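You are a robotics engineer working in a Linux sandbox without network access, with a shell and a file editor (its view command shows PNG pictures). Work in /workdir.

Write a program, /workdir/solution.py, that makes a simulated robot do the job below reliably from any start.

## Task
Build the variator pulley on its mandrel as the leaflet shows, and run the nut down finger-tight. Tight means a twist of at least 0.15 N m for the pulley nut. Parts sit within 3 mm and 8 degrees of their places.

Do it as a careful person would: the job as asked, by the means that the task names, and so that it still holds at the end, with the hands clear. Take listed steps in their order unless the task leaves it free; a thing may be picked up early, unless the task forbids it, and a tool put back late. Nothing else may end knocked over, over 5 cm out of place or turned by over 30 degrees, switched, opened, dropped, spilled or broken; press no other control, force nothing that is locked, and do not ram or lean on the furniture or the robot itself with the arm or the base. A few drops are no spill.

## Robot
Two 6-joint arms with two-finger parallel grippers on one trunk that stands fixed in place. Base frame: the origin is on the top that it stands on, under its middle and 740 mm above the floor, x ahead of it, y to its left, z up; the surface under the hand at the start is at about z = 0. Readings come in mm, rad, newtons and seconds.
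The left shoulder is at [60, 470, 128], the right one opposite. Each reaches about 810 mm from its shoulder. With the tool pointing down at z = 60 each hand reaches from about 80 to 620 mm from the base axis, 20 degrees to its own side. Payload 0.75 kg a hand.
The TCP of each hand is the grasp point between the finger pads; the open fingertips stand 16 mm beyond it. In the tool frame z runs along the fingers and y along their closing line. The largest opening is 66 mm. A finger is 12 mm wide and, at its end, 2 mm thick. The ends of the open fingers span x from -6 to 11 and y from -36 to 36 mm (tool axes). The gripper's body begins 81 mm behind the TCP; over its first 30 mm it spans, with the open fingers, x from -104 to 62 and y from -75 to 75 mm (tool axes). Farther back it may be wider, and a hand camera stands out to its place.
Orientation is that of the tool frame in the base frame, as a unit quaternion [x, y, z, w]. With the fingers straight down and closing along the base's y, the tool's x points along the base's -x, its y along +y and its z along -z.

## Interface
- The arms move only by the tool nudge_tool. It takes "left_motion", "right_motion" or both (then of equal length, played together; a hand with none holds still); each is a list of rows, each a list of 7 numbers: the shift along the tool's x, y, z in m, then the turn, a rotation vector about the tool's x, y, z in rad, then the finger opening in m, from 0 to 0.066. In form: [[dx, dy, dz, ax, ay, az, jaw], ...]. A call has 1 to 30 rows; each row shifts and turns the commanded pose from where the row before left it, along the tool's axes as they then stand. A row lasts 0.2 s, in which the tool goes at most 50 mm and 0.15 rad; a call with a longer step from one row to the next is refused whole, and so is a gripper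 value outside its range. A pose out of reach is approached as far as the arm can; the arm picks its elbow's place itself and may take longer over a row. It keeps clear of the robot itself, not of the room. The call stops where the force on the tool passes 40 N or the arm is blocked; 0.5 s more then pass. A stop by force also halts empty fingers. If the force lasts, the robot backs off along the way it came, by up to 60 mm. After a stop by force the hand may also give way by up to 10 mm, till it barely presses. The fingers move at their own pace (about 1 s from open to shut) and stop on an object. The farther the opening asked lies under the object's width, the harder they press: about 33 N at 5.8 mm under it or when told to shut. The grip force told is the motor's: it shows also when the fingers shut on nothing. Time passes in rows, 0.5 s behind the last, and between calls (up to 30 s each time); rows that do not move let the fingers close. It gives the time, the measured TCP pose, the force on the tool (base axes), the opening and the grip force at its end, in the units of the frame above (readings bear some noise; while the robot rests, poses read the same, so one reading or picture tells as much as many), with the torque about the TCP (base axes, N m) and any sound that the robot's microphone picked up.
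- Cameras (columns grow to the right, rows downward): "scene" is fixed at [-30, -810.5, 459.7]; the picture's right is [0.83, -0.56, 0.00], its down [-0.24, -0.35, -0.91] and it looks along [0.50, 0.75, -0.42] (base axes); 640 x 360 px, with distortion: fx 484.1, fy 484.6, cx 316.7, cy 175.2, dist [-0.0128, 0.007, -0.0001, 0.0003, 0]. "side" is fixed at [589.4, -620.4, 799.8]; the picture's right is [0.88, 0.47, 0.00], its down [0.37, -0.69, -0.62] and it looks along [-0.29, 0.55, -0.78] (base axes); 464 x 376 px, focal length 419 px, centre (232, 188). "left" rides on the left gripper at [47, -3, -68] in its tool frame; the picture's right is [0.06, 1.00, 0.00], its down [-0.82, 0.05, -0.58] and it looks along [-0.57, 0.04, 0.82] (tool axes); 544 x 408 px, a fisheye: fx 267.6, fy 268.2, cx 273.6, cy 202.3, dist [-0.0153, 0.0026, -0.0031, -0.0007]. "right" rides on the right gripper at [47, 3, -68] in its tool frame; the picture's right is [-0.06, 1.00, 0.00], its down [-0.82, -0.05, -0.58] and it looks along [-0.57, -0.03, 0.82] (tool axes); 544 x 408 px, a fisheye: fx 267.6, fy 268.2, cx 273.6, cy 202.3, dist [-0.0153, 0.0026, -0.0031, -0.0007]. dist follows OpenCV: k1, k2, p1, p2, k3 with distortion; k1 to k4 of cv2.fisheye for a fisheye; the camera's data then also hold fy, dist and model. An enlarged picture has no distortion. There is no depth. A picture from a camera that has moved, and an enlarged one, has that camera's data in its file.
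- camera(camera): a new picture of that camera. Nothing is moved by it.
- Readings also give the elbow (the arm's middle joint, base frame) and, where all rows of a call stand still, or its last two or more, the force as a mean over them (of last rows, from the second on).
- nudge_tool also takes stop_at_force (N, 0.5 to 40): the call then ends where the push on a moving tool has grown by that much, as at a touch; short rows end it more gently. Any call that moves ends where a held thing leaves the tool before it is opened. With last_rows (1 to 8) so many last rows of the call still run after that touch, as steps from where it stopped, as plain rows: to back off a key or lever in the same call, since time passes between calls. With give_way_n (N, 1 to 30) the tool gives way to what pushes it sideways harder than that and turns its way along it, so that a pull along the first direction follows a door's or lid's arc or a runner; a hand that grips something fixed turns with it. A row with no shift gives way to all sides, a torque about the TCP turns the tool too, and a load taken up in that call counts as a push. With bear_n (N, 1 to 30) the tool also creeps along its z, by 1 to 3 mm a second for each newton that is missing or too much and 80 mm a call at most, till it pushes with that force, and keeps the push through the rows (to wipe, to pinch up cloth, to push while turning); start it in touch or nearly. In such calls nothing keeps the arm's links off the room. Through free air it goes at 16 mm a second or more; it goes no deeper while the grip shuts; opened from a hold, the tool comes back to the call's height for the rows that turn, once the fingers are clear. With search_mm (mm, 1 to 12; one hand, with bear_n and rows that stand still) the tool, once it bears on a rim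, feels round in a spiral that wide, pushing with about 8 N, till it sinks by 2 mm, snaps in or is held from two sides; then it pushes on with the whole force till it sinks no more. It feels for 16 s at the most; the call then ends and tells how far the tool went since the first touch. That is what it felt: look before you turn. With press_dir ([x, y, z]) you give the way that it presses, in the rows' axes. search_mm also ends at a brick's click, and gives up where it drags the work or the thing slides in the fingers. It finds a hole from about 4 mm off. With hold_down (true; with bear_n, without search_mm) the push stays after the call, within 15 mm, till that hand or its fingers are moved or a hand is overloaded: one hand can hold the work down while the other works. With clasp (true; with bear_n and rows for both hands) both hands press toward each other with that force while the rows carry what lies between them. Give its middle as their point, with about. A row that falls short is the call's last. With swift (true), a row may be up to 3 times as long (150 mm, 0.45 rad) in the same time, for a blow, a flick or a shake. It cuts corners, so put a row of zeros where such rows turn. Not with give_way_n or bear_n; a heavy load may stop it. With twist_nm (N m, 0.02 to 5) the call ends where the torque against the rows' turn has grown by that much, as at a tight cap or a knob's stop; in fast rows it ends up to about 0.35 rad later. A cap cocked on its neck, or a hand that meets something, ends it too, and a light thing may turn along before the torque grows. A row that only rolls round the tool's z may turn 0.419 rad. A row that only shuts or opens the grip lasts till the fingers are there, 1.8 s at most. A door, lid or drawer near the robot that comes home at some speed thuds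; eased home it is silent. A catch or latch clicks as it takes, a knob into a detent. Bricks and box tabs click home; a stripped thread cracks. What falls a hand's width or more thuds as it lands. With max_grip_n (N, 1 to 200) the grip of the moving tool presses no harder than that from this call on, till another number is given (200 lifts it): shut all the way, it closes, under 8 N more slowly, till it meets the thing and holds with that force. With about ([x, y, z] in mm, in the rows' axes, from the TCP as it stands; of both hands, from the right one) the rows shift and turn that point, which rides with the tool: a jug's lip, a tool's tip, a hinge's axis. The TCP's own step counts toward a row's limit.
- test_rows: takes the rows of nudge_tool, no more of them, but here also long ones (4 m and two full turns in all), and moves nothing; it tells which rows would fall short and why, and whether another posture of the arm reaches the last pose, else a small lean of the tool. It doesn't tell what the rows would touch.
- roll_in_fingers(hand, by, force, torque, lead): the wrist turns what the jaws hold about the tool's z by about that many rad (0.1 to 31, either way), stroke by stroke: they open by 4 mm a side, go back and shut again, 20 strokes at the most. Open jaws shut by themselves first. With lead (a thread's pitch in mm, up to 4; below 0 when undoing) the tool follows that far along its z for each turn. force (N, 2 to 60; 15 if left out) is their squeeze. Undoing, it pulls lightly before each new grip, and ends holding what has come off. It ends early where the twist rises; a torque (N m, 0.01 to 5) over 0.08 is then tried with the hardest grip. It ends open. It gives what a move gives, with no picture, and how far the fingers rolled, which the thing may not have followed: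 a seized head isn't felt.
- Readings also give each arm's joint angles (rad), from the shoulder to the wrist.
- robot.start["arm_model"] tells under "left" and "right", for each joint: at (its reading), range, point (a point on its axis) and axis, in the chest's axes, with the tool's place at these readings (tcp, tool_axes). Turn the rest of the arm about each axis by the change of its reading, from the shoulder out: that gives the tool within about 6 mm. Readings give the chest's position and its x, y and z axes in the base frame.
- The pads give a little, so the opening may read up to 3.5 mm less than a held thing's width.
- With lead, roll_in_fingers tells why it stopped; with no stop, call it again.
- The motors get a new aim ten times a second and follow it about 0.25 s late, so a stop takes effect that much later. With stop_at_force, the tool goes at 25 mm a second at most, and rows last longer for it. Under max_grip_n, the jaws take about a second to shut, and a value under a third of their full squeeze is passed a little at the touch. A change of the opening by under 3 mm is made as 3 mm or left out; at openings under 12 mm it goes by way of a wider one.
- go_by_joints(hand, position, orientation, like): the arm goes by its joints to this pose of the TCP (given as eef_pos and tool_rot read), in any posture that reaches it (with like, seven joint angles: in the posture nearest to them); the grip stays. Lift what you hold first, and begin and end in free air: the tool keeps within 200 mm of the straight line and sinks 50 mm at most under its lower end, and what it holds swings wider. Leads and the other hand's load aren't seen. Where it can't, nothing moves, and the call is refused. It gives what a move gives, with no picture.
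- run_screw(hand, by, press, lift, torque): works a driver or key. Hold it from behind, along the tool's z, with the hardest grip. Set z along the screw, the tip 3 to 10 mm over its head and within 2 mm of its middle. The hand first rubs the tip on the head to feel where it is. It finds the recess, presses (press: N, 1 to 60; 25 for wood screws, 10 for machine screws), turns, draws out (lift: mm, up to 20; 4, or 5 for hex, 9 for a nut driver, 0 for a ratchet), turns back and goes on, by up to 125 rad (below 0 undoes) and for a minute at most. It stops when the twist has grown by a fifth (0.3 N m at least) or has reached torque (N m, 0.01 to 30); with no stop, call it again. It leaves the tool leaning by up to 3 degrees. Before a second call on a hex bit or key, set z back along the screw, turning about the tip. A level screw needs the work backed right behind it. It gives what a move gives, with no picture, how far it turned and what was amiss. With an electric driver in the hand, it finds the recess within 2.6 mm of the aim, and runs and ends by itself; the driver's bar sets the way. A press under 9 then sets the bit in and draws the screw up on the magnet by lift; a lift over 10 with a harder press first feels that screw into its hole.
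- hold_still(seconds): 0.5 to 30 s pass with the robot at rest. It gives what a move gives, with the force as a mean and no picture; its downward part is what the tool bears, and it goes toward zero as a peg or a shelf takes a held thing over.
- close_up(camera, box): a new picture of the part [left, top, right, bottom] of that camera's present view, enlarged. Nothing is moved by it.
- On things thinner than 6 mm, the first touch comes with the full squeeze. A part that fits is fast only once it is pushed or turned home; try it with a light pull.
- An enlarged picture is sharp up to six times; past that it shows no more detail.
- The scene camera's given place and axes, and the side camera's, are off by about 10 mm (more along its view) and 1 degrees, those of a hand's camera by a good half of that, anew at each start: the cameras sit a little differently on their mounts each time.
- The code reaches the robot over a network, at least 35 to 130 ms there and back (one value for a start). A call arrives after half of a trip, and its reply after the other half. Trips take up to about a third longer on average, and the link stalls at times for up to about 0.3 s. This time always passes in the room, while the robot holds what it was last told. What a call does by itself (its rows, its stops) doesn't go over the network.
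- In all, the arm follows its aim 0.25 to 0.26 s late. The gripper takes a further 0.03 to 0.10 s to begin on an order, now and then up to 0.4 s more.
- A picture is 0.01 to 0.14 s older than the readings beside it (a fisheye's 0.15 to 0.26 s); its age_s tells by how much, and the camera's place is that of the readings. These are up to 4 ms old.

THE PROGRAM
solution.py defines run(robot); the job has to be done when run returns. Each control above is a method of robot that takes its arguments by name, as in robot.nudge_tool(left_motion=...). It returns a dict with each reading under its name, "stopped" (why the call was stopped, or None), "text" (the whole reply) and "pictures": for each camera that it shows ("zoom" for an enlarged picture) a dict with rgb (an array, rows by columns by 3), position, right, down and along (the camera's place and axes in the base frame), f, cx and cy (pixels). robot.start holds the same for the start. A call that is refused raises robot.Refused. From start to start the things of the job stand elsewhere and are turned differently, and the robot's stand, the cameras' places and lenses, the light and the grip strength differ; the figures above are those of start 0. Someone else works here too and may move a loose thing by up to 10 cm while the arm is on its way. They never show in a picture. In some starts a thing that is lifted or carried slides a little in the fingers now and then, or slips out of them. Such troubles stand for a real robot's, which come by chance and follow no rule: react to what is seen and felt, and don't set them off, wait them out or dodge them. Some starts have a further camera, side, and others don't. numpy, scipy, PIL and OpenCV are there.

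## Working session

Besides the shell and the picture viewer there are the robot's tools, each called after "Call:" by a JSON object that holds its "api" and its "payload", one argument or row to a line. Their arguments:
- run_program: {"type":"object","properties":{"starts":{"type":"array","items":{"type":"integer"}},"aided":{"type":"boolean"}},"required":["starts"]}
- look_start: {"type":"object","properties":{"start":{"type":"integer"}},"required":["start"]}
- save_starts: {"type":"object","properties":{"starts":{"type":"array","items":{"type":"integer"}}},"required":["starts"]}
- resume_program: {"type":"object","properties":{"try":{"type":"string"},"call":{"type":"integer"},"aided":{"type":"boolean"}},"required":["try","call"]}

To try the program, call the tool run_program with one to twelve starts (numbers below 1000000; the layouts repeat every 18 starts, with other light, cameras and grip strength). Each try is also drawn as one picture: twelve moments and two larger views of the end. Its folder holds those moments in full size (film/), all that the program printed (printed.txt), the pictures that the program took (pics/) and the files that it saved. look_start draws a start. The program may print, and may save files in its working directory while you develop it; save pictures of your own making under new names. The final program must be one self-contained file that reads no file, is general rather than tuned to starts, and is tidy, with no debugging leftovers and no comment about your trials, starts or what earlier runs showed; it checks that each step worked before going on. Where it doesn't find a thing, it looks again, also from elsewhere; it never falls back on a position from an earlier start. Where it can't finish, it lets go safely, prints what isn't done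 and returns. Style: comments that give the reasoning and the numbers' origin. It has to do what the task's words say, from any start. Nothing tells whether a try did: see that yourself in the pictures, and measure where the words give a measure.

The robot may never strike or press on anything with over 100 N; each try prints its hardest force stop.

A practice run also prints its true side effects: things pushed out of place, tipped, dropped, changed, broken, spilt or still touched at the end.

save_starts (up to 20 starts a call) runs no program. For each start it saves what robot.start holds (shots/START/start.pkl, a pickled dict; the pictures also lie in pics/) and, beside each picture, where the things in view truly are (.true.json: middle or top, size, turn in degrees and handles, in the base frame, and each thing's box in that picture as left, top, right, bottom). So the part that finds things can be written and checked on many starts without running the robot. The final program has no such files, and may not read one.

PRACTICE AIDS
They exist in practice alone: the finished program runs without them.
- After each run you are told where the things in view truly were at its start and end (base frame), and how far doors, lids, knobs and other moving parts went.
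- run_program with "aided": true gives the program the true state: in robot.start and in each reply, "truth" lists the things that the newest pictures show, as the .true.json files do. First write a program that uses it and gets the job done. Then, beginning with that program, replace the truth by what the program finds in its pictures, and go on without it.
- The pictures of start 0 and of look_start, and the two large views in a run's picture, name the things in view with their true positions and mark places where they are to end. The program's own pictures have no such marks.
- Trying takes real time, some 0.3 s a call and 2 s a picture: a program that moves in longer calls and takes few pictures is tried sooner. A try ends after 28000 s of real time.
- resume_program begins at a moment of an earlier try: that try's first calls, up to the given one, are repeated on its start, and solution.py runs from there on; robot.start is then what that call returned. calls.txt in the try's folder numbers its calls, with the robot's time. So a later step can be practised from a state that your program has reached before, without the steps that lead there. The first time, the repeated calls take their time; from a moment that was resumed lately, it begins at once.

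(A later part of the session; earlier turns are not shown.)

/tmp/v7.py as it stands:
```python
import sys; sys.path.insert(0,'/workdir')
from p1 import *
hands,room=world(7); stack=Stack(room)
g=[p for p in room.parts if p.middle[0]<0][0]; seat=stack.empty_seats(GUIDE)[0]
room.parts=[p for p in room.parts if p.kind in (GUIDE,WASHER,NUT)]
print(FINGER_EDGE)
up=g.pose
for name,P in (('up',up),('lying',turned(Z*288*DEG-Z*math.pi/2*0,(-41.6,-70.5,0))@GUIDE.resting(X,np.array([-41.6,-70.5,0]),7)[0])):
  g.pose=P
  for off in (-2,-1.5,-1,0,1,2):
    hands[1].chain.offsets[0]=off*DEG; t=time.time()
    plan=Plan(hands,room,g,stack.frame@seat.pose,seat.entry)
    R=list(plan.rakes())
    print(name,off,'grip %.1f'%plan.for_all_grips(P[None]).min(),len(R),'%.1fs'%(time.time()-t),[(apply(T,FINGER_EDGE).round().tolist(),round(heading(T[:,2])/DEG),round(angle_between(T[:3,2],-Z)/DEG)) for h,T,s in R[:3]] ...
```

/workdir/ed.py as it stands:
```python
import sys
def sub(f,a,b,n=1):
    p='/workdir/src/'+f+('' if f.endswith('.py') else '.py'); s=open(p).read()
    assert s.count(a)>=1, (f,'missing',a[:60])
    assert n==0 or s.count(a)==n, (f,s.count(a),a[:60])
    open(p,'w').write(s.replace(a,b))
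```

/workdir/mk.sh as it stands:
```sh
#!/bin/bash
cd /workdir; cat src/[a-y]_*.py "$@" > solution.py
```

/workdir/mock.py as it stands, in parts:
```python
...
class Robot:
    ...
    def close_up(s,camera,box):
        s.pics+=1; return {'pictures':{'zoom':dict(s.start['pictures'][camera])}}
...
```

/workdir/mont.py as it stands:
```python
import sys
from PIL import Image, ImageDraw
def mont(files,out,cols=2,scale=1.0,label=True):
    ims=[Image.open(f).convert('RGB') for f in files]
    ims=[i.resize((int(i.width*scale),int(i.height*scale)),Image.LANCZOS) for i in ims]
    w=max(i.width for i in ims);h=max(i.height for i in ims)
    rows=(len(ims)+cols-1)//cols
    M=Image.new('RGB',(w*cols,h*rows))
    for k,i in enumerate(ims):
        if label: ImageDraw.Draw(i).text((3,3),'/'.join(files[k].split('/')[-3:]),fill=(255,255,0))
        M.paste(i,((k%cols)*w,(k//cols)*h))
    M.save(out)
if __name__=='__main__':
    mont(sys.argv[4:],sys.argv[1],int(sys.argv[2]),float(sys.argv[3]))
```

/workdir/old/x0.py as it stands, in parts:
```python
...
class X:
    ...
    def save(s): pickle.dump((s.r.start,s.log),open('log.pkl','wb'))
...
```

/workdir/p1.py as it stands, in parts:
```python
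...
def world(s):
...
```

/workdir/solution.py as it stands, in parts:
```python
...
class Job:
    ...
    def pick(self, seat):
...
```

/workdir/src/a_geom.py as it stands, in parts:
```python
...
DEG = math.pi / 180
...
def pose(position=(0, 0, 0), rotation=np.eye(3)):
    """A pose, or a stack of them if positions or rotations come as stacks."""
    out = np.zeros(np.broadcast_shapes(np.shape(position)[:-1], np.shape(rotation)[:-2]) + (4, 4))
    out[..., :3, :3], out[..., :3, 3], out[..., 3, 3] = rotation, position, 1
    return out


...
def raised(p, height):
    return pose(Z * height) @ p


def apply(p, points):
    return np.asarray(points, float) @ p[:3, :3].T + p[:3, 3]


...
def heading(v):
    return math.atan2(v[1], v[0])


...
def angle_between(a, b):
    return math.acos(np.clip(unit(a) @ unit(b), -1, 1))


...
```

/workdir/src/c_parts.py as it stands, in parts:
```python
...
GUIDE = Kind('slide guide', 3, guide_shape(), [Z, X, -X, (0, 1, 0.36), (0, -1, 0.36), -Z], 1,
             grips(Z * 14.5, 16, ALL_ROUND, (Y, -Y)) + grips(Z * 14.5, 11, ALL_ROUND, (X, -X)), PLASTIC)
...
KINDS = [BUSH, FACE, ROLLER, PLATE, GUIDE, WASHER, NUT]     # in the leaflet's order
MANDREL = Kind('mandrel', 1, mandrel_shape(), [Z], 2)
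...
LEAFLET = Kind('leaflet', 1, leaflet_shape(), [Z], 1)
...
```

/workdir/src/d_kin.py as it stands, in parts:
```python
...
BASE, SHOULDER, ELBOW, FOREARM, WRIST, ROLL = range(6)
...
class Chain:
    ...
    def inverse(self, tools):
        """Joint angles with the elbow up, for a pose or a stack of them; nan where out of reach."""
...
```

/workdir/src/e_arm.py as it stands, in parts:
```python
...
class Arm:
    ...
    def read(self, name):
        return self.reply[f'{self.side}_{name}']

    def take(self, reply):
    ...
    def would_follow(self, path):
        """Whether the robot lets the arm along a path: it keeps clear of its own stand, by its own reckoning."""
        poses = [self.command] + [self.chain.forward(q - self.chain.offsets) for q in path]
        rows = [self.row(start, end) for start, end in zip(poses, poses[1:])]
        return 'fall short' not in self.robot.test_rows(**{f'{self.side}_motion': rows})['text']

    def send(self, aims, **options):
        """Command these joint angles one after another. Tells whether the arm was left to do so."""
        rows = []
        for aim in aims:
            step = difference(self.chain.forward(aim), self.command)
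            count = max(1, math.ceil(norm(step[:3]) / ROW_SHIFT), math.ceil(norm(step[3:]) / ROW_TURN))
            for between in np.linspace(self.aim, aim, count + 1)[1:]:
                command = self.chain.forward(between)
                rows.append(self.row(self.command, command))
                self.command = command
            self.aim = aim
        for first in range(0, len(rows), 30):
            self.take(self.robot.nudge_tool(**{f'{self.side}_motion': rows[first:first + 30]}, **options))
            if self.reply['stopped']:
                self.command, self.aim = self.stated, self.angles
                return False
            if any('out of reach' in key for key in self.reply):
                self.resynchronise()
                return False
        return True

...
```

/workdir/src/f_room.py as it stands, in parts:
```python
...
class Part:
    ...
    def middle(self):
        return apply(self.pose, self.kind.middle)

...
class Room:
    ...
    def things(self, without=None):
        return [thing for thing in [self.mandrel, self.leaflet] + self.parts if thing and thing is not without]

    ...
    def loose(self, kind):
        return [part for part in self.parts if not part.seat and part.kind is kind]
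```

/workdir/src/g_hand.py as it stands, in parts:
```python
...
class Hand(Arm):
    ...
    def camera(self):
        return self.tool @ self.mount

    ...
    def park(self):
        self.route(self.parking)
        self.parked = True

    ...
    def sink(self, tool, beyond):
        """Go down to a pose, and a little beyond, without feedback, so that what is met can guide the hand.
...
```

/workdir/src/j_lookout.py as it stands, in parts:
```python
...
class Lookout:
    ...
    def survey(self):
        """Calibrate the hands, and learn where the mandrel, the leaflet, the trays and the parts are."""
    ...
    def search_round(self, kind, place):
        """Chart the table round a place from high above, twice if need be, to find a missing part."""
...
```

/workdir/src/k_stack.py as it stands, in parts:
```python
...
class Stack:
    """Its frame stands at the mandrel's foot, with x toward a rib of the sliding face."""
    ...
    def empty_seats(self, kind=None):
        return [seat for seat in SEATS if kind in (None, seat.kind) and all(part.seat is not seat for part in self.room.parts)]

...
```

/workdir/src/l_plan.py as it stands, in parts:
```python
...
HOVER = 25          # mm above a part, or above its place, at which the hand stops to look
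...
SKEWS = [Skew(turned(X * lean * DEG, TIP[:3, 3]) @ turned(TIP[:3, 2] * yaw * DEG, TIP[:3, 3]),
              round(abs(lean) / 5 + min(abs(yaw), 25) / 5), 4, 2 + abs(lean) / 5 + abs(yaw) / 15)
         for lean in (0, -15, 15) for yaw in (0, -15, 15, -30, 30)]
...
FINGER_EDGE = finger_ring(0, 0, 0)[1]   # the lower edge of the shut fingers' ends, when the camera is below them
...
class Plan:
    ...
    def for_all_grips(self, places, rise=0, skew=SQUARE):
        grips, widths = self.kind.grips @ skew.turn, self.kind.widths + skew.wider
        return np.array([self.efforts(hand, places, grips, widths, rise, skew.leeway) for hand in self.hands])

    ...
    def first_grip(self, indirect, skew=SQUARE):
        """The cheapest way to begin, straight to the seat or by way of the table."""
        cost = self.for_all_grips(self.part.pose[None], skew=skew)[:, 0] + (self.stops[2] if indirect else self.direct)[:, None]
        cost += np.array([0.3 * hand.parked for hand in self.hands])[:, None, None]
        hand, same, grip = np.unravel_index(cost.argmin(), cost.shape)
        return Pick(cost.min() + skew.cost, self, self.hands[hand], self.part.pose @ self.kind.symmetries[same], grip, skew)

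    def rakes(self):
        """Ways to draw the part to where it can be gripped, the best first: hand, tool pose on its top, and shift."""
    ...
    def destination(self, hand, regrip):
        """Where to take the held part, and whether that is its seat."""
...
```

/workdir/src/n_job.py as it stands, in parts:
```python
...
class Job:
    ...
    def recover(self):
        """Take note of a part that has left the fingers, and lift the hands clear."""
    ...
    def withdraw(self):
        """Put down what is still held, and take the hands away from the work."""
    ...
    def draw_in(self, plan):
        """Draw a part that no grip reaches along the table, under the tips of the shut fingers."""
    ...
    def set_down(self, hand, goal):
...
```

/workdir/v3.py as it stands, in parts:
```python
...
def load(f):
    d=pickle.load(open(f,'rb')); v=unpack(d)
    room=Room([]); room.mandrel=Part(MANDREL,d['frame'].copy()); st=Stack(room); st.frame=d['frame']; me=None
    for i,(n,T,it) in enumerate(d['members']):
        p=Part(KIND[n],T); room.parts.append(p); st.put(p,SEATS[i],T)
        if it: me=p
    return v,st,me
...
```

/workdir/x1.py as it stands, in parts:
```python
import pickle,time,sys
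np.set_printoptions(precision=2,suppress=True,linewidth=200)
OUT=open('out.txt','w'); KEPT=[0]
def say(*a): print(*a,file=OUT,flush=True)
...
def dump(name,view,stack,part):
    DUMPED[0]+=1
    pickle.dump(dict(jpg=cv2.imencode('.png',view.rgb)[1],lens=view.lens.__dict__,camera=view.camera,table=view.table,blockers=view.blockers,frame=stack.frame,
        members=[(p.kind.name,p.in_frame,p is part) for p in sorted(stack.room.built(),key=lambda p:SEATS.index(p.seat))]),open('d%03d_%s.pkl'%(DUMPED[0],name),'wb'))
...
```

```bash
cd /workdir && python3 - <<'E'
from ed import sub
sub('l_plan','''        gain = np.where(free, self.for_all_grips(pose(shifts) @ self.part.pose).min(axis=(0, 2, 3)), np.inf)
        if gain.min() == np.inf:
            return
        shift, corners = shifts[gain.argmin()], apply(self.part.pose, self.kind.corners)
''','''        gain = free * (shifts @ (EASY_PLACE * (1, np.sign(self.part.middle[1]), 1) - self.part.middle))
        if gain.max() <= 0:
            return
        shift, corners = shifts[gain.argmax()], apply(self.part.pose, self.kind.corners)
''')
sub('l_plan','''BODY_SPARE = 4''','''EASY_PLACE = np.array([260, 250, 0])     # in the middle of the left hand's reach
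BODY_SPARE = 4''')
E
OMP_NUM_THREADS=1 python3 /tmp/v7.py
```

```text
[ 8.34  0.   15.64]
up -2 grip inf 0 0.2s [] []
up -1.5 grip inf 0 0.1s [] []
up -1 grip inf 1 0.1s [([-38.0, -62.0, 20.0], 164, 70)] [ 45.   -77.94   0.  ]
up 0 grip inf 14 0.1s [([-45.0, -60.0, 20.0], 164, 70), ([-42.0, -61.0, 20.0], 164, 68), ([-43.0, -57.0, 20.0], 160, 70)] [ 45.   -77.94   0.  ]
up 1 grip inf 55 0.1s [([-45.0, -60.0, 20.0], 164, 66), ([-45.0, -60.0, 20.0], 160, 68), ([-45.0, -60.0, 20.0], 164, 68)] [ 45.   -77.94   0.  ]
up 2 grip inf 116 0.1s [([-45.0, -60.0, 20.0], 160, 64), ([-45.0, -60.0, 20.0], 164, 64), ([-45.0, -60.0, 20.0], 164, 66)] [ 45.   -77.94   0.  ]
lying -2 grip inf 0 0.1s [] []
lying -1.5 grip inf 0 0.1s [] []
lying -1 grip inf 0 0.1s [] []
lying 0 grip inf 0 0.1s [] []
lying 1 grip inf 46 0.1s [([-42.0, -70.0, 11.0], 164, 64), ([-42.0, -70.0, 11.0], 168, 64), ([-42.0, -70.0, 11.0], 172, 64)] [ 57.85 -68.94   0.  ]
lying 2 grip inf 171 0.1s [([-42.0, -70.0, 11.0], 172, 60), ([-42.0, -70.0, 11.0], 164, 60), ([-42.0, -70.0, 11.0], 168, 60)] [ 57.85 -68.94   0.  ]
```

```bash
cd /workdir && cat > x6.py <<'E'

def run(robot):
    job=Job(robot); job.lookout.survey(); job.stack=Stack(job.room); room=job.room
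    say('survey',[(p.middle) for p in room.parts if p.kind is GUIDE],job.hands[1].chain.offsets/DEG)
    others=[p for p in room.loose(GUIDE) if p.middle[0]>50]
    for n in range(5):
        try:
            mine=[p for p in room.loose(GUIDE) if p not in others]
            if not mine:
                near,job.last_seen=job.last_seen,None
                if near is None: break
                job.lookout.search_round(GUIDE,near); continue
            plan=job.plan(mine[0]); pick=min([plan.first_grip(True)]+[plan.first_grip(True,k) for k in SKEWS],key=lambda p:p.cost)
            say('GUIDE',mine[0].middle,mine[0].pose[2,:3],pick.cost)
            if pick.cost<np.inf:
                h=job.take(pick); job.set_down(h,job.plan(h.load).destination(h,True)[0]); break
            job.draw_in(plan)
        except Setback as e: say('SETBACK',e); job.recover()
    job.withdraw()
_rub=Hand.rub
def rub(self,tool,shifts):
    def shot():
        with contextlib.suppress(Exception): self.robot.close_up(camera='side',box=[150,280,290,376])
    shot(); self.robot.camera(camera=self.side)
    _rub(self,tool,shifts); shot()
Hand.rub=rub
E
./mk.sh x1.py x6.py
```

```text
(no output)
```

Call:
{"api": "run_program", "payload": {
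  "starts": [7]
}}

```text
start 7: the program ran to its end; ended at 366 s after 143 calls; force stops 0; side effects: none; picture: runs/035_start7/film.png
truly, at the start (base frame, mm): steel bush middle [332.0, 207.0, 17.0], turned -57.0 degrees; sliding pulley face middle [208.0, 309.0, 19.0], turned 175.0 degrees; ramp plate middle [377.0, 472.0, 5.0], turned 92.0 degrees; roller weight middle [141.0, -70.0, 17.0], turned -90.0 degrees; roller weight middle [141.0, -115.0, 17.0], turned -90.0 degrees; roller weight middle [141.0, -160.0, 17.0], turned -90.0 degrees; roller weight middle [179.0, -70.0, 17.0], turned -90.0 degrees; roller weight middle [179.0, -115.0, 17.0], turned -90.0 degrees; roller weight middle [179.0, -160.0, 17.0], turned -90.0 degrees; slide guide middle [106.0, 79.0, 10.0], turned 28.0 degrees; slide guide middle [346.0, -212.0, 10.0], turned 96.0 degrees; slide guide middle [-45.0, -60.0, 10.0], turned 108.0 degrees; thick washer middle [267.0, -194.0, 18.0], turned -90.0 degrees; pulley nut middle [327.0, -40.0, 7.0], turned -60.0 degrees; leaflet middle [471.0, 30.0, 133.0], turned -89.0 degrees
truly, at the end (base frame, mm): steel bush middle [332.0, 207.0, 17.0], turned -57.0 degrees; sliding pulley face middle [208.0, 309.0, 19.0], turned 175.0 degrees; ramp plate middle [377.0, 472.0, 5.0], turned 92.0 degrees; roller weight middle [141.0, -70.0, 17.0], turned -90.0 degrees; roller weight middle [141.0, -115.0, 17.0], turned -90.0 degrees; roller weight middle [141.0, -160.0, 17.0], turned -90.0 degrees; roller weight middle [179.0, -70.0, 17.0], turned -90.0 degrees; roller weight middle [179.0, -115.0, 17.0], turned -90.0 degrees; roller weight middle [179.0, -160.0, 17.0], turned -90.0 degrees; slide guide middle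 [106.0, 79.0, 10.0], turned 28.0 degrees; slide guide middle [346.0, -212.0, 10.0], turned 96.0 degrees; slide guide middle [-45.0, -60.0, 10.0], turned 108.0 degrees; thick washer middle [267.0, -194.0, 18.0], turned -90.0 degrees; pulley nut middle [327.0, -40.0, 7.0], turned -60.0 degrees
```

```bash
cd /workdir && ./mk.sh x1.py; sed -n '/^examine.*guide/,$p' runs/035_start7/out.txt | cut -c1-220; ls runs/035_start7/pics/*.png | tail -8
```

```text
examine [332. 208.   0.] 22 [('steel bush', 0.82, 180), ('slide guide', 0.39, -3), ('slide guide', 0.34, -12)]
examine [ 344. -212.    0.] 20 [('slide guide', 0.71, 91), ('slide guide', 0.71, 90), ('slide guide', 0.59, 62)]
examine [104.  78.   0.] 20 [('slide guide', 0.69, 86), ('slide guide', 0.69, 86), ('slide guide', 0.61, 69)]
examine [104.  78.   0.] 20 [('slide guide', 0.8, 134), ('slide guide', 0.8, 134), ('slide guide', 0.7, 87)]
examine [324. -44.   0.] 26 [('nut', 0.77, 154), ('nut', 0.76, 154), ('slide guide', 0.48, 18)]
examine [-52. -58.   0.] 22 [('slide guide', 0.75, 102), ('slide guide', 0.74, 102), ('slide guide', 0.63, 77)]
survey [array([ 342.76, -211.42,    9.63]), array([99.64, 80.06, 10.79]), array([-50.23, -60.94,  10.5 ])] [ 0.51  0.45 -0.45 -1.03  1.38  2.64]
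GUIDE [-50.23 -60.94  10.5 ] [0.01 0.   1.  ] inf
rake right [-50.23 -60.94  10.5 ] at [-46.9 -62.   20.5] lean 70.0000000000417 az 160.0 [ 45.   -77.94   0.  ] [ 1.33  0.5   2.11  1.5   1.19 -2.62] [-0.3  -0.95  0.    0.95 -0.3  -0.    0.01  0.    1.  ]
   creep 42.6 1.10
   creep 19.9 0.83
SETBACK the right hand was stopped: out of reach
examine [-56. -62.   0.] 22 [('slide guide', 0.74, 101), ('slide guide', 0.74, 101), ('slide guide', 0.63, 77)]
GUIDE [-50.11 -60.38  10.85] [0.01 0.   1.  ] inf
rake right [-50.11 -60.38  10.85] at [-43.6 -62.4  20.8] lean 68.00000000004631 az 160.0 [ 45.   -77.94   0.  ] [ 1.33  0.48  2.11  1.48  1.16 -2.59] [-0.3  -0.95  0.    0.95 -0.3  -0.01  0.01  0.    1.  ]
   creep 44.0 2.38
   creep 21.1 1.37
   creep 9.8 0.88
SETBACK the right hand was stopped: out of reach
examine [-56. -62.   0.] 22 [('slide guide', 0.74, 99), ('slide guide', 0.74, 99), ('slide guide', 0.63, 77)]
GUIDE [-50.28 -60.53  10.57] [0.01 0.   1.  ] inf
rake right [-50.28 -60.53  10.57] at [-43.7 -62.6  20.5] lean 68.00000000004631 az 160.0 [ 30.78 -84.57   0.  ] [ 1.33  0.48  2.11  1.48  1.16 -2.59] [-0.3  -0.95  0.    0.95 -0.3  -0.01  0.01  0.    1.  ]
   creep 42.9 1.47
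   creep 20.1 0.52
SETBACK the right hand was stopped: out of reach
runs/035_start7/pics/105_zoom.png
runs/035_start7/pics/110_zoom.png
runs/035_start7/pics/112_zoom.png
runs/035_start7/pics/117_zoom.png
runs/035_start7/pics/134_right.png
runs/035_start7/pics/136_zoom.png
runs/035_start7/pics/155_right.png
runs/035_start7/pics/157_zoom.png
```

```bash
cd /workdir && mkdir -p states && python3 - <<'E'
from ed import sub
sub('e_arm','''            if any('out of reach' in key for key in self.reply):
''','''            if any('out of reach' in key for key in self.reply):
                say('  REACH', self.aim, [(key, value) for key, value in self.reply.items() if 'out of reach' in key])  # DBG
''')
s=open('x6.py').read()
s=s.replace("job=Job(robot); job.lookout.survey(); job.stack","job=Job(robot); cached_survey(job,robot); job.stack")
s+='''
import os
def cached_survey(job,robot):
    p=robot.start['pictures']['right']; f='/workdir/states/%s.pkl'%'_'.join('%.0f'%v for v in [*p['position'],p['f']*10,p['cx']*10,*robot.start['pictures']['scene']['position']])
    room=job.room; K={k.name:k for k in KINDS+[MANDREL,LEAFLET]}
    if os.path.exists(f):
        d=pickle.load(open(f,'rb'))
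        for h,(m,t,o) in zip(job.hands,d['hands']): h.park(); h.mount,h.table,h.chain.offsets=m,t,o
        room.ground=d['ground']; room.mandrel,room.leaflet,*room.parts=[Part(K[n],P) for n,P in d['things']]
    else:
        job.lookout.survey()
        d=dict(hands=[(h.mount,h.table,h.chain.offsets) for h in job.hands],ground=room.ground,things=[(p.kind.name,p.pose) for p in room.things()])
        pickle.dump(d,open(os.path.basename(f),'wb'))
'''
open('x6.py','w').write(s)
E
sed -i 's/^np.set_printoptions(precision=2/np.set_printoptions(precision=3/' x1.py; ./mk.sh x1.py x6.py
```

```text
(no output)
```

Call:
{"api": "run_program", "payload": {
  "starts": [7,25,43,61]
}}

```text
start 7: the program ran to its end; ended at 362 s after 147 calls; force stops 0; side effects: none; picture: runs/036_start7/film.png
truly, at the start (base frame, mm): steel bush middle [332.0, 207.0, 17.0], turned -57.0 degrees; sliding pulley face middle [208.0, 309.0, 19.0], turned 175.0 degrees; ramp plate middle [377.0, 472.0, 5.0], turned 92.0 degrees; roller weight middle [141.0, -70.0, 17.0], turned -90.0 degrees; roller weight middle [141.0, -115.0, 17.0], turned -90.0 degrees; roller weight middle [141.0, -160.0, 17.0], turned -90.0 degrees; roller weight middle [179.0, -70.0, 17.0], turned -90.0 degrees; roller weight middle [179.0, -115.0, 17.0], turned -90.0 degrees; roller weight middle [179.0, -160.0, 17.0], turned -90.0 degrees; slide guide middle [106.0, 79.0, 10.0], turned 28.0 degrees; slide guide middle [346.0, -212.0, 10.0], turned 96.0 degrees; slide guide middle [-45.0, -60.0, 10.0], turned 108.0 degrees; thick washer middle [267.0, -194.0, 18.0], turned -90.0 degrees; pulley nut middle [327.0, -40.0, 7.0], turned -60.0 degrees; leaflet middle [471.0, 30.0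, 133.0], turned -89.0 degrees
truly, at the end (base frame, mm): steel bush middle [332.0, 207.0, 17.0], turned -57.0 degrees; sliding pulley face middle [208.0, 309.0, 19.0], turned 175.0 degrees; ramp plate middle [377.0, 472.0, 5.0], turned 92.0 degrees; roller weight middle [141.0, -70.0, 17.0], turned -90.0 degrees; roller weight middle [141.0, -115.0, 17.0], turned -90.0 degrees; roller weight middle [141.0, -160.0, 17.0], turned -90.0 degrees; roller weight middle [179.0, -70.0, 17.0], turned -90.0 degrees; roller weight middle [179.0, -115.0, 17.0], turned -90.0 degrees; roller weight middle [179.0, -160.0, 17.0], turned -90.0 degrees; slide guide middle [106.0, 79.0, 10.0], turned 28.0 degrees; slide guide middle [346.0, -212.0, 10.0], turned 96.0 degrees; slide guide middle [-45.0, -60.0, 10.0], turned 108.0 degrees; thick washer middle [267.0, -194.0, 18.0], turned -90.0 degrees; pulley nut middle [327.0, -40.0, 7.0], turned -60.0 degrees

start 25: the program ran to its end; ended at 347 s after 145 calls; force stops 0; side effects: none; picture: runs/036_start25/film.png
truly, at the start (base frame, mm): steel bush middle [332.0, 207.0, 17.0], turned -57.0 degrees; sliding pulley face middle [208.0, 309.0, 19.0], turned 175.0 degrees; ramp plate middle [377.0, 472.0, 5.0], turned 92.0 degrees; roller weight middle [141.0, -70.0, 17.0], turned -90.0 degrees; roller weight middle [141.0, -115.0, 17.0], turned -90.0 degrees; roller weight middle [141.0, -160.0, 17.0], turned -90.0 degrees; roller weight middle [179.0, -70.0, 17.0], turned -90.0 degrees; roller weight middle [179.0, -115.0, 17.0], turned -90.0 degrees; roller weight middle [179.0, -160.0, 17.0], turned -90.0 degrees; slide guide middle [106.0, 79.0, 10.0], turned 28.0 degrees; slide guide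 middle [346.0, -212.0, 10.0], turned 96.0 degrees; slide guide middle [-45.0, -60.0, 10.0], turned 108.0 degrees; thick washer middle [267.0, -194.0, 18.0], turned -90.0 degrees; pulley nut middle [327.0, -40.0, 7.0], turned -60.0 degrees; leaflet middle [471.0, 30.0, 133.0], turned -89.0 degrees
truly, at the end (base frame, mm): steel bush middle [332.0, 207.0, 17.0], turned -57.0 degrees; sliding pulley face middle [208.0, 309.0, 19.0], turned 175.0 degrees; ramp plate middle [377.0, 472.0, 5.0], turned 92.0 degrees; roller weight middle [141.0, -70.0, 17.0], turned -90.0 degrees; roller weight middle [141.0, -115.0, 17.0], turned -90.0 degrees; roller weight middle [141.0, -160.0, 17.0], turned -90.0 degrees; roller weight middle [179.0, -70.0, 17.0], turned -90.0 degrees; roller weight middle [179.0, -115.0, 17.0], turned -90.0 degrees; roller weight middle [179.0, -160.0, 17.0], turned -90.0 degrees; slide guide middle [106.0, 79.0, 10.0], turned 28.0 degrees; slide guide middle [346.0, -212.0, 10.0], turned 96.0 degrees; slide guide middle [-45.0, -60.0, 10.0], turned 108.0 degrees; thick washer middle [267.0, -194.0, 18.0], turned -90.0 degrees; pulley nut middle [327.0, -40.0, 7.0], turned -60.0 degrees

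start 43: the program ran to its end; ended at 350 s after 145 calls; force stops 0; side effects: none; picture: runs/036_start43/film.png
truly, at the start (base frame, mm): steel bush middle [332.0, 207.0, 17.0], turned -57.0 degrees; sliding pulley face middle [208.0, 309.0, 19.0], turned 175.0 degrees; ramp plate middle [377.0, 472.0, 5.0], turned 92.0 degrees; roller weight middle [141.0, -70.0, 17.0], turned -90.0 degrees; roller weight middle [141.0, -115.0, 17.0], turned -90.0 degrees; roller weight middle [141.0, -160.0, 17.0], turned -90.0 degrees; roller weight middle [179.0, -70.0, 17.0], turned -90.0 degrees; roller weight middle [179.0, -115.0, 17.0], turned -90.0 degrees; roller weight middle [179.0, -160.0, 17.0], turned -90.0 degrees; slide guide middle [106.0, 79.0, 10.0], turned 28.0 degrees; slide guide middle [346.0, -212.0, 10.0], turned 96.0 degrees; slide guide middle [-45.0, -60.0, 10.0], turned 108.0 degrees; thick washer middle [267.0, -194.0, 18.0], turned -90.0 degrees; pulley nut middle [327.0, -40.0, 7.0], turned -60.0 degrees; leaflet middle [471.0, 30.0, 133.0], turned -89.0 degrees
truly, at the end (base frame, mm): steel bush middle [332.0, 207.0, 17.0], turned -57.0 degrees; sliding pulley face middle [208.0, 309.0, 19.0], turned 175.0 degrees; ramp plate middle [377.0, 472.0, 5.0], turned 92.0 degrees; roller weight middle [141.0, -70.0, 17.0], turned -90.0 degrees; roller weight middle [141.0, -115.0, 17.0], turned -90.0 degrees; roller weight middle [141.0, -160.0, 17.0], turned -90.0 degrees; roller weight middle [179.0, -70.0, 17.0], turned -90.0 degrees; roller weight middle [179.0, -115.0, 17.0], turned -90.0 degrees; roller weight middle [179.0, -160.0, 17.0], turned -90.0 degrees; slide guide middle [106.0, 79.0, 10.0], turned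 28.0 degrees; slide guide middle [346.0, -212.0, 10.0], turned 96.0 degrees; slide guide middle [-45.0, -60.0, 10.0], turned 108.0 degrees; thick washer middle [267.0, -194.0, 18.0], turned -90.0 degrees; pulley nut middle [327.0, -40.0, 7.0], turned -60.0 degrees

start 61: the program ran to its end; ended at 343 s after 143 calls; force stops 0; side effects: none; picture: runs/036_start61/film.png
truly, at the start (base frame, mm): steel bush middle [332.0, 207.0, 17.0], turned -57.0 degrees; sliding pulley face middle [208.0, 309.0, 19.0], turned 175.0 degrees; ramp plate middle [377.0, 472.0, 5.0], turned 92.0 degrees; roller weight middle [141.0, -70.0, 17.0], turned -90.0 degrees; roller weight middle [141.0, -115.0, 17.0], turned -90.0 degrees; roller weight middle [141.0, -160.0, 17.0], turned -90.0 degrees; roller weight middle [179.0, -70.0, 17.0], turned -90.0 degrees; roller weight middle [179.0, -115.0, 17.0], turned -90.0 degrees; roller weight middle [179.0, -160.0, 17.0], turned -90.0 degrees; slide guide middle [106.0, 79.0, 10.0], turned 28.0 degrees; slide guide middle [346.0, -212.0, 10.0], turned 96.0 degrees; slide guide middle [-45.0, -60.0, 10.0], turned 108.0 degrees; thick washer middle [267.0, -194.0, 18.0], turned -90.0 degrees; pulley nut middle [327.0, -40.0, 7.0], turned -60.0 degrees; leaflet middle [471.0, 30.0, 133.0], turned -89.0 degrees
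truly, at the end (base frame, mm): steel bush middle [332.0, 207.0, 17.0], turned -57.0 degrees; sliding pulley face middle [208.0, 309.0, 19.0], turned 175.0 degrees; ramp plate middle [377.0, 472.0, 5.0], turned 92.0 degrees; roller weight middle [141.0, -70.0, 17.0], turned -90.0 degrees; roller weight middle [141.0, -115.0, 17.0], turned -90.0 degrees; roller weight middle [141.0, -160.0, 17.0], turned -90.0 degrees; roller weight middle [179.0, -70.0, 17.0], turned -90.0 degrees; roller weight middle [179.0, -115.0, 17.0], turned -90.0 degrees; roller weight middle [179.0, -160.0, 17.0], turned -90.0 degrees; slide guide middle [106.0, 79.0, 10.0], turned 28.0 degrees; slide guide middle [346.0, -212.0, 10.0], turned 96.0 degrees; slide guide middle [-45.0, -60.0, 10.0], turned 108.0 degrees; thick washer middle [267.0, -194.0, 18.0], turned -90.0 degrees; pulley nut middle [327.0, -40.0, 7.0], turned -60.0 degrees
```

```bash
cd /workdir && ./mk.sh x1.py; for s in 7 25 43 61; do echo == $s; cp runs/036_start$s/*_*_*_*.pkl states/; sed -n '/^survey/,$p' runs/036_start$s/out.txt | grep -v examine | cut -c1-330 | head -9; done; ls states
```

```text
== 7
survey [array([ 342.832, -211.45 ,    9.96 ]), array([99.861, 79.798, 10.747]), array([-50.063, -60.55 ,  10.589])] [ 0.489  0.416 -0.433 -1.044  1.389  2.787]
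GUIDE [-50.063 -60.55   10.589] [0.006 0.001 1.   ] inf
rake right [-50.063 -60.55   10.589] at [-43.5 -62.6  20.6] lean 70.0000000000417 az 156.0 [ 30.782 -84.572   0.   ] [ 1.325  0.477  2.167  1.574  1.155 -2.657] [-0.301 -0.954  0.003  0.954 -0.301 -0.006  0.006  0.001  1.   ]
   creep 44.2 1.63
   creep 19.8 0.14
   creep 9.0 0.37
   creep 4.0 0.27
   creep 2.5 0.58
   sink 1.5 [-0.04  -0.35   1.108] [0.9, 2.0, 1.1]
== 25
survey [array([ 341.657, -211.972,    9.742]), array([100.153,  78.546,   9.604]), array([-51.07 , -63.185,   9.279])] [ 0.672  0.294 -0.228 -1.344  1.34   3.584]
GUIDE [-51.07  -63.185   9.279] [-0.008  0.015  1.   ] inf
rake right [-51.07  -63.185   9.279] at [-44.5 -65.1  19.2] lean 68.00000000004631 az 160.0 [ 45.    -77.942   0.   ] [ 1.326  0.482  2.118  1.485  1.162 -2.621] [-0.299 -0.954  0.012  0.954 -0.299  0.012 -0.008  0.015  1.   ]
   creep 44.7 0.88
   creep 21.3 0.99
   creep 8.7 1.63
   creep 3.6 0.46
   sink 2.6 [-0.397 -0.246  5.349] [-0.6, -2.0, 3.6]
  REACH [ 1.319  0.485  2.114  1.489  1.164 -2.633] [('right hand out of reach, approached as far as the arm can', "row 1 (row 1: the arm would meet the robot's body; short by 5.0 mm and 0.0 rad)")]
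== 43
survey [array([ 343.161, -212.058,    9.828]), array([102.025,  79.207,  10.528]), array([-49.164, -60.988,  10.906])] [ 0.435  0.375 -0.411 -1.102  1.414  2.826]
GUIDE [-49.164 -60.988  10.906] [0.008 0.005 1.   ] inf
rake right [-49.164 -60.988  10.906] at [-42.6 -63.   20.8] lean 70.0000000000417 az 156.0 [ 45.    -77.942   0.   ] [ 1.323  0.477  2.168  1.572  1.156 -2.658] [-0.298 -0.954  0.007  0.954 -0.298 -0.006  0.008  0.005  1.   ]
   creep 44.6 1.56
   creep 21.6 1.17
   creep 9.5 0.21
   creep 2.3 0.28
  REACH [ 1.317  0.468  2.158  1.574  1.166 -2.657] [('right hand out of reach, approached as far as the arm can', "row 1 (row 1: the arm would meet the robot's body; short by 4.0 mm and 0.0 rad)")]
SETBACK the right hand was stopped: out of reach
== 61
survey [array([100.214,  79.259,  10.455]), array([ 342.388, -212.135,    9.513]), array([-49.31 , -60.738,  10.581])] [ 0.432  0.381 -0.346 -1.041  1.332  2.64 ]
GUIDE [-49.31  -60.738  10.581] [0.007 0.003 1.   ] inf
rake right [-49.31  -60.738  10.581] at [-42.8 -62.8  20.5] lean 68.00000000004631 az 160.0 [ 30.782 -84.572   0.   ] [ 1.326  0.482  2.111  1.474  1.165 -2.596] [-0.297 -0.955  0.005  0.955 -0.298 -0.006  0.007  0.003  1.   ]
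   creep 44.4 1.34
   creep 21.6 1.97
   creep 9.8 1.05
  REACH [ 1.321  0.458  2.105  1.471  1.175 -2.579] [('right hand out of reach, approached as far as the arm can', "row 1 (row 1: the arm would meet the robot's body; short by 4.0 mm and 0.0 rad)")]
SETBACK the right hand was stopped: out of reach
GUIDE [-49.57  -60.974  10.325] [0.006 0.002 1.   ] inf
229_-83_346_2676_2736_-144_1_1044.pkl
232_-79_358_2676_2736_-339_-310_811.pkl
292_-100_323_2676_2736_-108_-120_1025.pkl
294_-94_323_2676_2736_-144_-47_1034.pkl
```

```bash
cd /workdir && for s in 7 25; do sed -n '/^survey/,$p' runs/036_start$s/out.txt | cut -c1-200 | tail -n +9; done; ls runs/036_start7/pics/*.png | tail -12
```

```text
   sink 1.5 [-0.04  -0.35   1.108] [0.9, 2.0, 1.1]
   sink -3.0 [0.558 0.666 0.737] [-0.2, -6.6, 6.1]
   wiggle [ 31.805 -83.435   2.458] [1.1, 6.0, -6.8]
examine [-56. -62.   0.] 24 [('slide guide', 0.74, 99), ('slide guide', 0.74, 99), ('slide guide', 0.62, 75)]
GUIDE [-49.588 -60.551  11.153] [0.012 0.001 1.   ] inf
rake right [-49.588 -60.551  11.153] at [-46.3 -61.7  21.1] lean 70.0000000000417 az 160.0 [ 30.782 -84.572   0.   ] [ 1.328  0.499  2.111  1.503  1.19  -2.623] [-0.297 -0.955  0.005  0.955 -0.297 -0.
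   creep 41.4 0.60
   creep 19.0 0.71
  REACH [ 1.331  0.466  2.113  1.502  1.189 -2.599] [('right hand out of reach, approached as far as the arm can', "row 1 (row 1: the arm would meet the robot's body; short by 11.0 mm and 0.0 rad)")]
SETBACK the right hand was stopped: out of reach
examine [-56. -62.   0.] 24 [('slide guide', 0.74, 100), ('slide guide', 0.74, 100), ('slide guide', 0.63, 77)]
GUIDE [-50.075 -60.429  10.537] [0.006 0.003 1.   ] inf
rake right [-50.075 -60.429  10.537] at [-43.5 -62.5  20.5] lean 68.00000000004631 az 160.0 [ 45.    -77.942   0.   ] [ 1.328  0.481  2.112  1.475  1.162 -2.597] [-0.297 -0.955  0.004  0.955 -0.297 -0
   creep 44.4 1.08
   creep 20.8 0.82
  REACH [ 1.327  0.442  2.099  1.466  1.169 -2.559] [('right hand out of reach, approached as far as the arm can', "row 1 (row 1: the arm would meet the robot's body; short by 5.0 mm and 0.0 rad)")]
SETBACK the right hand was stopped: out of reach
  REACH [ 1.319  0.485  2.114  1.489  1.164 -2.633] [('right hand out of reach, approached as far as the arm can', "row 1 (row 1: the arm would meet the robot's body; short by 5.0 mm and 0.0 rad)")]
SETBACK the right hand was stopped: out of reach
examine [-54. -64.   0.] 24 [('slide guide', 0.76, 107), ('slide guide', 0.76, 107), ('slide guide', 0.63, 78)]
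GUIDE [-51.189 -62.946   9.452] [0.    0.008 1.   ] inf
rake right [-51.189 -62.946   9.452] at [-44.6 -64.9  19.4] lean 68.00000000004631 az 160.0 [ 45.    -77.942   0.   ] [ 1.326  0.482  2.118  1.485  1.161 -2.62 ] [-0.296 -0.955  0.008  0.955 -0.296  0
   creep 45.9 0.95
   creep 22.0 0.93
   creep 10.0 0.56
   creep 3.5 0.40
   sink 2.5 [0.26  0.042 5.398] [-1.8, -3.1, 2.4]
  REACH [ 1.321  0.487  2.109  1.492  1.162 -2.631] [('right hand out of reach, approached as far as the arm can', "row 1 (row 1: the arm would meet the robot's body; short by 4.0 mm and 0.0 rad)")]
SETBACK the right hand was stopped: out of reach
examine [-56. -64.   0.] 24 [('slide guide', 0.76, 107), ('slide guide', 0.76, 106), ('slide guide', 0.63, 77)]
GUIDE [-50.922 -63.068   9.81 ] [-0.003  0.009  1.   ] inf
rake right [-50.922 -63.068   9.81 ] at [-44.4 -65.1  19.8] lean 68.00000000004631 az 160.0 [ 45.    -77.942   0.   ] [ 1.325  0.481  2.118  1.485  1.162 -2.619] [-0.291 -0.957  0.007  0.957 -0.291  0
   creep 43.1 0.52
   creep 20.5 0.78
   creep 9.3 0.63
  REACH [ 1.322  0.457  2.106  1.481  1.164 -2.596] [('right hand out of reach, approached as far as the arm can', "row 1 (row 1: the arm would meet the robot's body; short by 5.0 mm and 0.0 rad)")]
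SETBACK the right hand was stopped: out of reach
runs/036_start7/pics/104_zoom.png
runs/036_start7/pics/106_zoom.png
runs/036_start7/pics/110_zoom.png
runs/036_start7/pics/113_zoom.png
runs/036_start7/pics/118_zoom.png
runs/036_start7/pics/133_zoom.png
runs/036_start7/pics/134_right.png
runs/036_start7/pics/138_zoom.png
runs/036_start7/pics/143_right.png
runs/036_start7/pics/146_zoom.png
runs/036_start7/pics/162_right.png
runs/036_start7/pics/164_zoom.png
```

```bash
cd /workdir && python3 mont.py /tmp/m.png 2 1 runs/036_start7/pics/133_zoom.png runs/036_start7/pics/134_right.png runs/036_start7/pics/138_zoom.png runs/036_start7/pics/146_zoom.png
```

```text
(no output)
```

View /tmp/m.png

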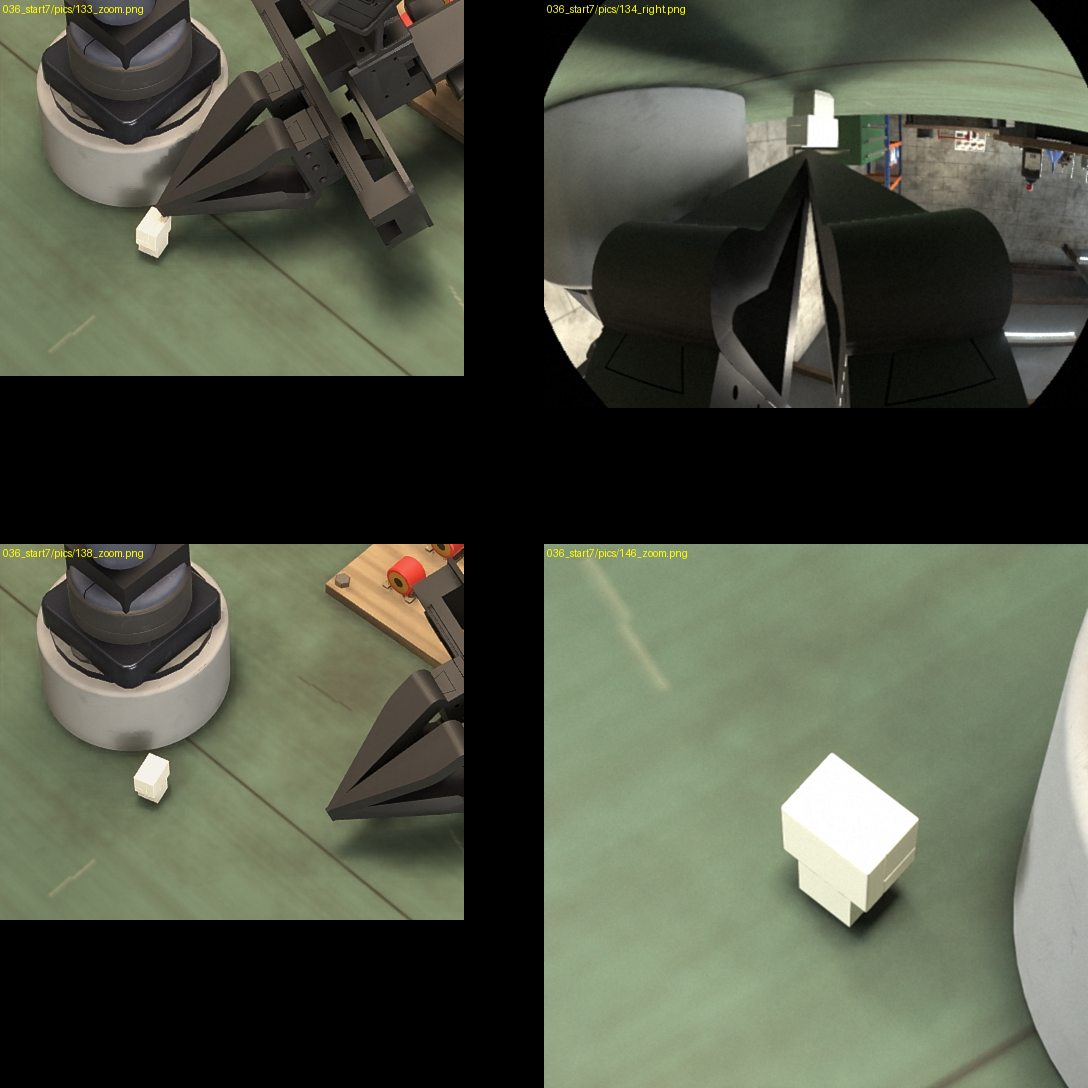

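```bash
cd /workdir && python3 - <<'E'
from PIL import Image
a=Image.open('runs/036_start7/pics/134_right.png').crop((225,75,315,175)).resize((540,600),Image.BICUBIC)
b=Image.open('runs/036_start7/pics/133_zoom.png').crop((115,170,205,270)).resize((540,600),Image.BICUBIC)
m=Image.new('RGB',(1080,600)); m.paste(a,(0,0)); m.paste(b,(540,0)); m.save('/tmp/m.png')
E
```

```text
(no output)
```

View /tmp/m.png

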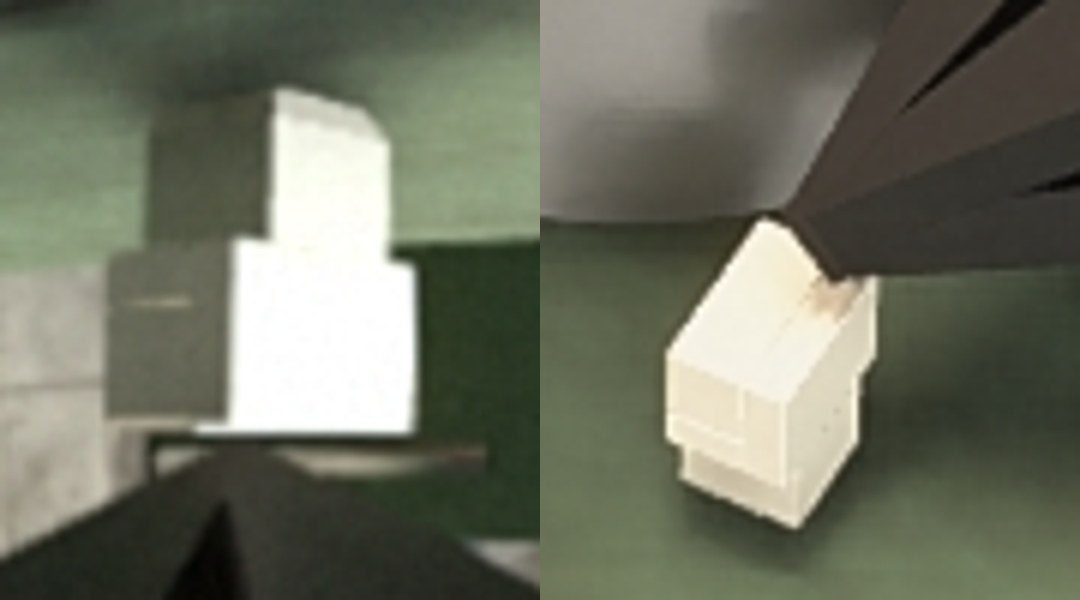

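```bash
cd /workdir && python3 - <<'E'
from ed import sub
sub('l_plan',"for way in range(0, 360, 4) for lean in range(20, 75, 2)])","for way in range(0, 360, 2) for lean in range(20, 75)])")
sub('l_plan',"BODY_SPARE = 4 ","BODY_SPARE = 1 ")
sub('l_plan',"hand.chain.inverse(tools), 0.6))","hand.chain.inverse(tools), 0.25))")
sub('e_arm','''            aims.append(aim)
''','''            aim[BASE] = np.clip(aim[BASE], *self.chain.limits[BASE])
            aims.append(aim)
''')
sub('d_kin',"BASE_LIMIT = 1.338 ","BASE_LIMIT = 1.338 ")
sub('n_job','''            hover, on_top, end = hand.chain.inverse(np.array([raised(tool, 2 * HOVER), tool, pose(shift) @ tool]))
            if hand.would_follow([*np.linspace(hand.q, hover, 6), on_top, end]):
''','''            # The aims that overcome the joints' friction lie up to 2.5 mm aside.
            aside = [raised(tool, -3) @ pose(Y * y) for y in (0, -2.5, 2.5)]
            hover, *on_top = hand.chain.inverse(np.array([raised(tool, 2 * HOVER), *aside, pose(shift) @ tool]))
            if hand.would_follow([*np.linspace(hand.q, hover, 6), *on_top]):
''')
sub('n_job',"on_top - hand.chain.offsets","on_top[0] - hand.chain.offsets")
sub('n_job',"hand.sink(tool, 3)\n                hand.rub(tool, np.linspace","hand.sink(tool, 5)\n                hand.rub(tool, np.linspace")
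E
cat > /tmp/v7.py <<'E'
import sys; sys.path.insert(0,'/workdir')
from p1 import *
hands,room=world(7); stack=Stack(room)
K={k.name:k for k in KINDS+[MANDREL,LEAFLET]}
for f in glob.glob('states/*.pkl'):
    d=pickle.load(open(f,'rb')); hands[1].chain.offsets=d['hands'][1][2]; room.ground=d['ground']; room.mandrel,room.leaflet,*room.parts=[Part(K[n],P) for n,P in d['things']]
    g=[p for p in room.parts if p.middle[0]<0][0]; seat=stack.empty_seats(GUIDE)[0]; t=time.time()
    plan=Plan(hands,room,g,stack.frame@seat.pose,seat.entry)
    R=list(plan.rakes())
    print(g.middle,len(R),'%.1fs'%(time.time()-t),[(apply(T,FINGER_EDGE).round().tolist()[:2],round(heading(T[:,2])/DEG),round(angle_between(T[:3,2],-Z)/DEG)) for h,T,s in R[:30]],R and R[0][2])
E
OMP_NUM_THREADS=1 python3 /tmp/v7.py
```

```text
[-49.16 -60.99  10.91] 6 0.6s [([-43.0, -63.0], 160, 66), ([-43.0, -63.0], 158, 67), ([-43.0, -63.0], 160, 67), ([-43.0, -63.0], 156, 68), ([-43.0, -63.0], 158, 68), ([-43.0, -63.0], 160, 68)] [ 45.   -77.94   0.  ]
[-49.31 -60.74  10.58] 13 0.3s [([-46.0, -62.0], 162, 68), ([-46.0, -62.0], 164, 68), ([-46.0, -62.0], 166, 68), ([-43.0, -63.0], 162, 66), ([-43.0, -63.0], 164, 66), ([-43.0, -63.0], 162, 67), ([-43.0, -63.0], 160, 67), ([-43.0, -63.0], 158, 67), ([-43.0, -63.0], 164, 67), ([-43.0, -63.0], 160, 68), ([-43.0, -63.0], 156, 68), ([-43.0, -63.0], 158, 68), ([-43.0, -63.0], 162, 68)] [ 30.78 -84.57   0.  ]
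[-50.06 -60.55  10.59] 11 0.3s [([-47.0, -62.0], 164, 68), ([-47.0, -62.0], 166, 68), ([-44.0, -63.0], 162, 66), ([-44.0, -63.0], 164, 66), ([-44.0, -63.0], 160, 67), ([-44.0, -63.0], 158, 67), ([-44.0, -63.0], 162, 67), ([-44.0, -63.0], 156, 68), ([-44.0, -63.0], 160, 68), ([-44.0, -63.0], 158, 68), ([-44.0, -63.0], 162, 68)] [ 30.78 -84.57   0.  ]
[-51.07 -63.19   9.28] 3 0.3s [([-44.0, -65.0], 160, 66), ([-44.0, -65.0], 158, 67), ([-44.0, -65.0], 160, 67)] [ 45.   -77.94   0.  ]
```

```bash
cd /workdir && ./mk.sh x1.py x6.py
```

```text
(no output)
```

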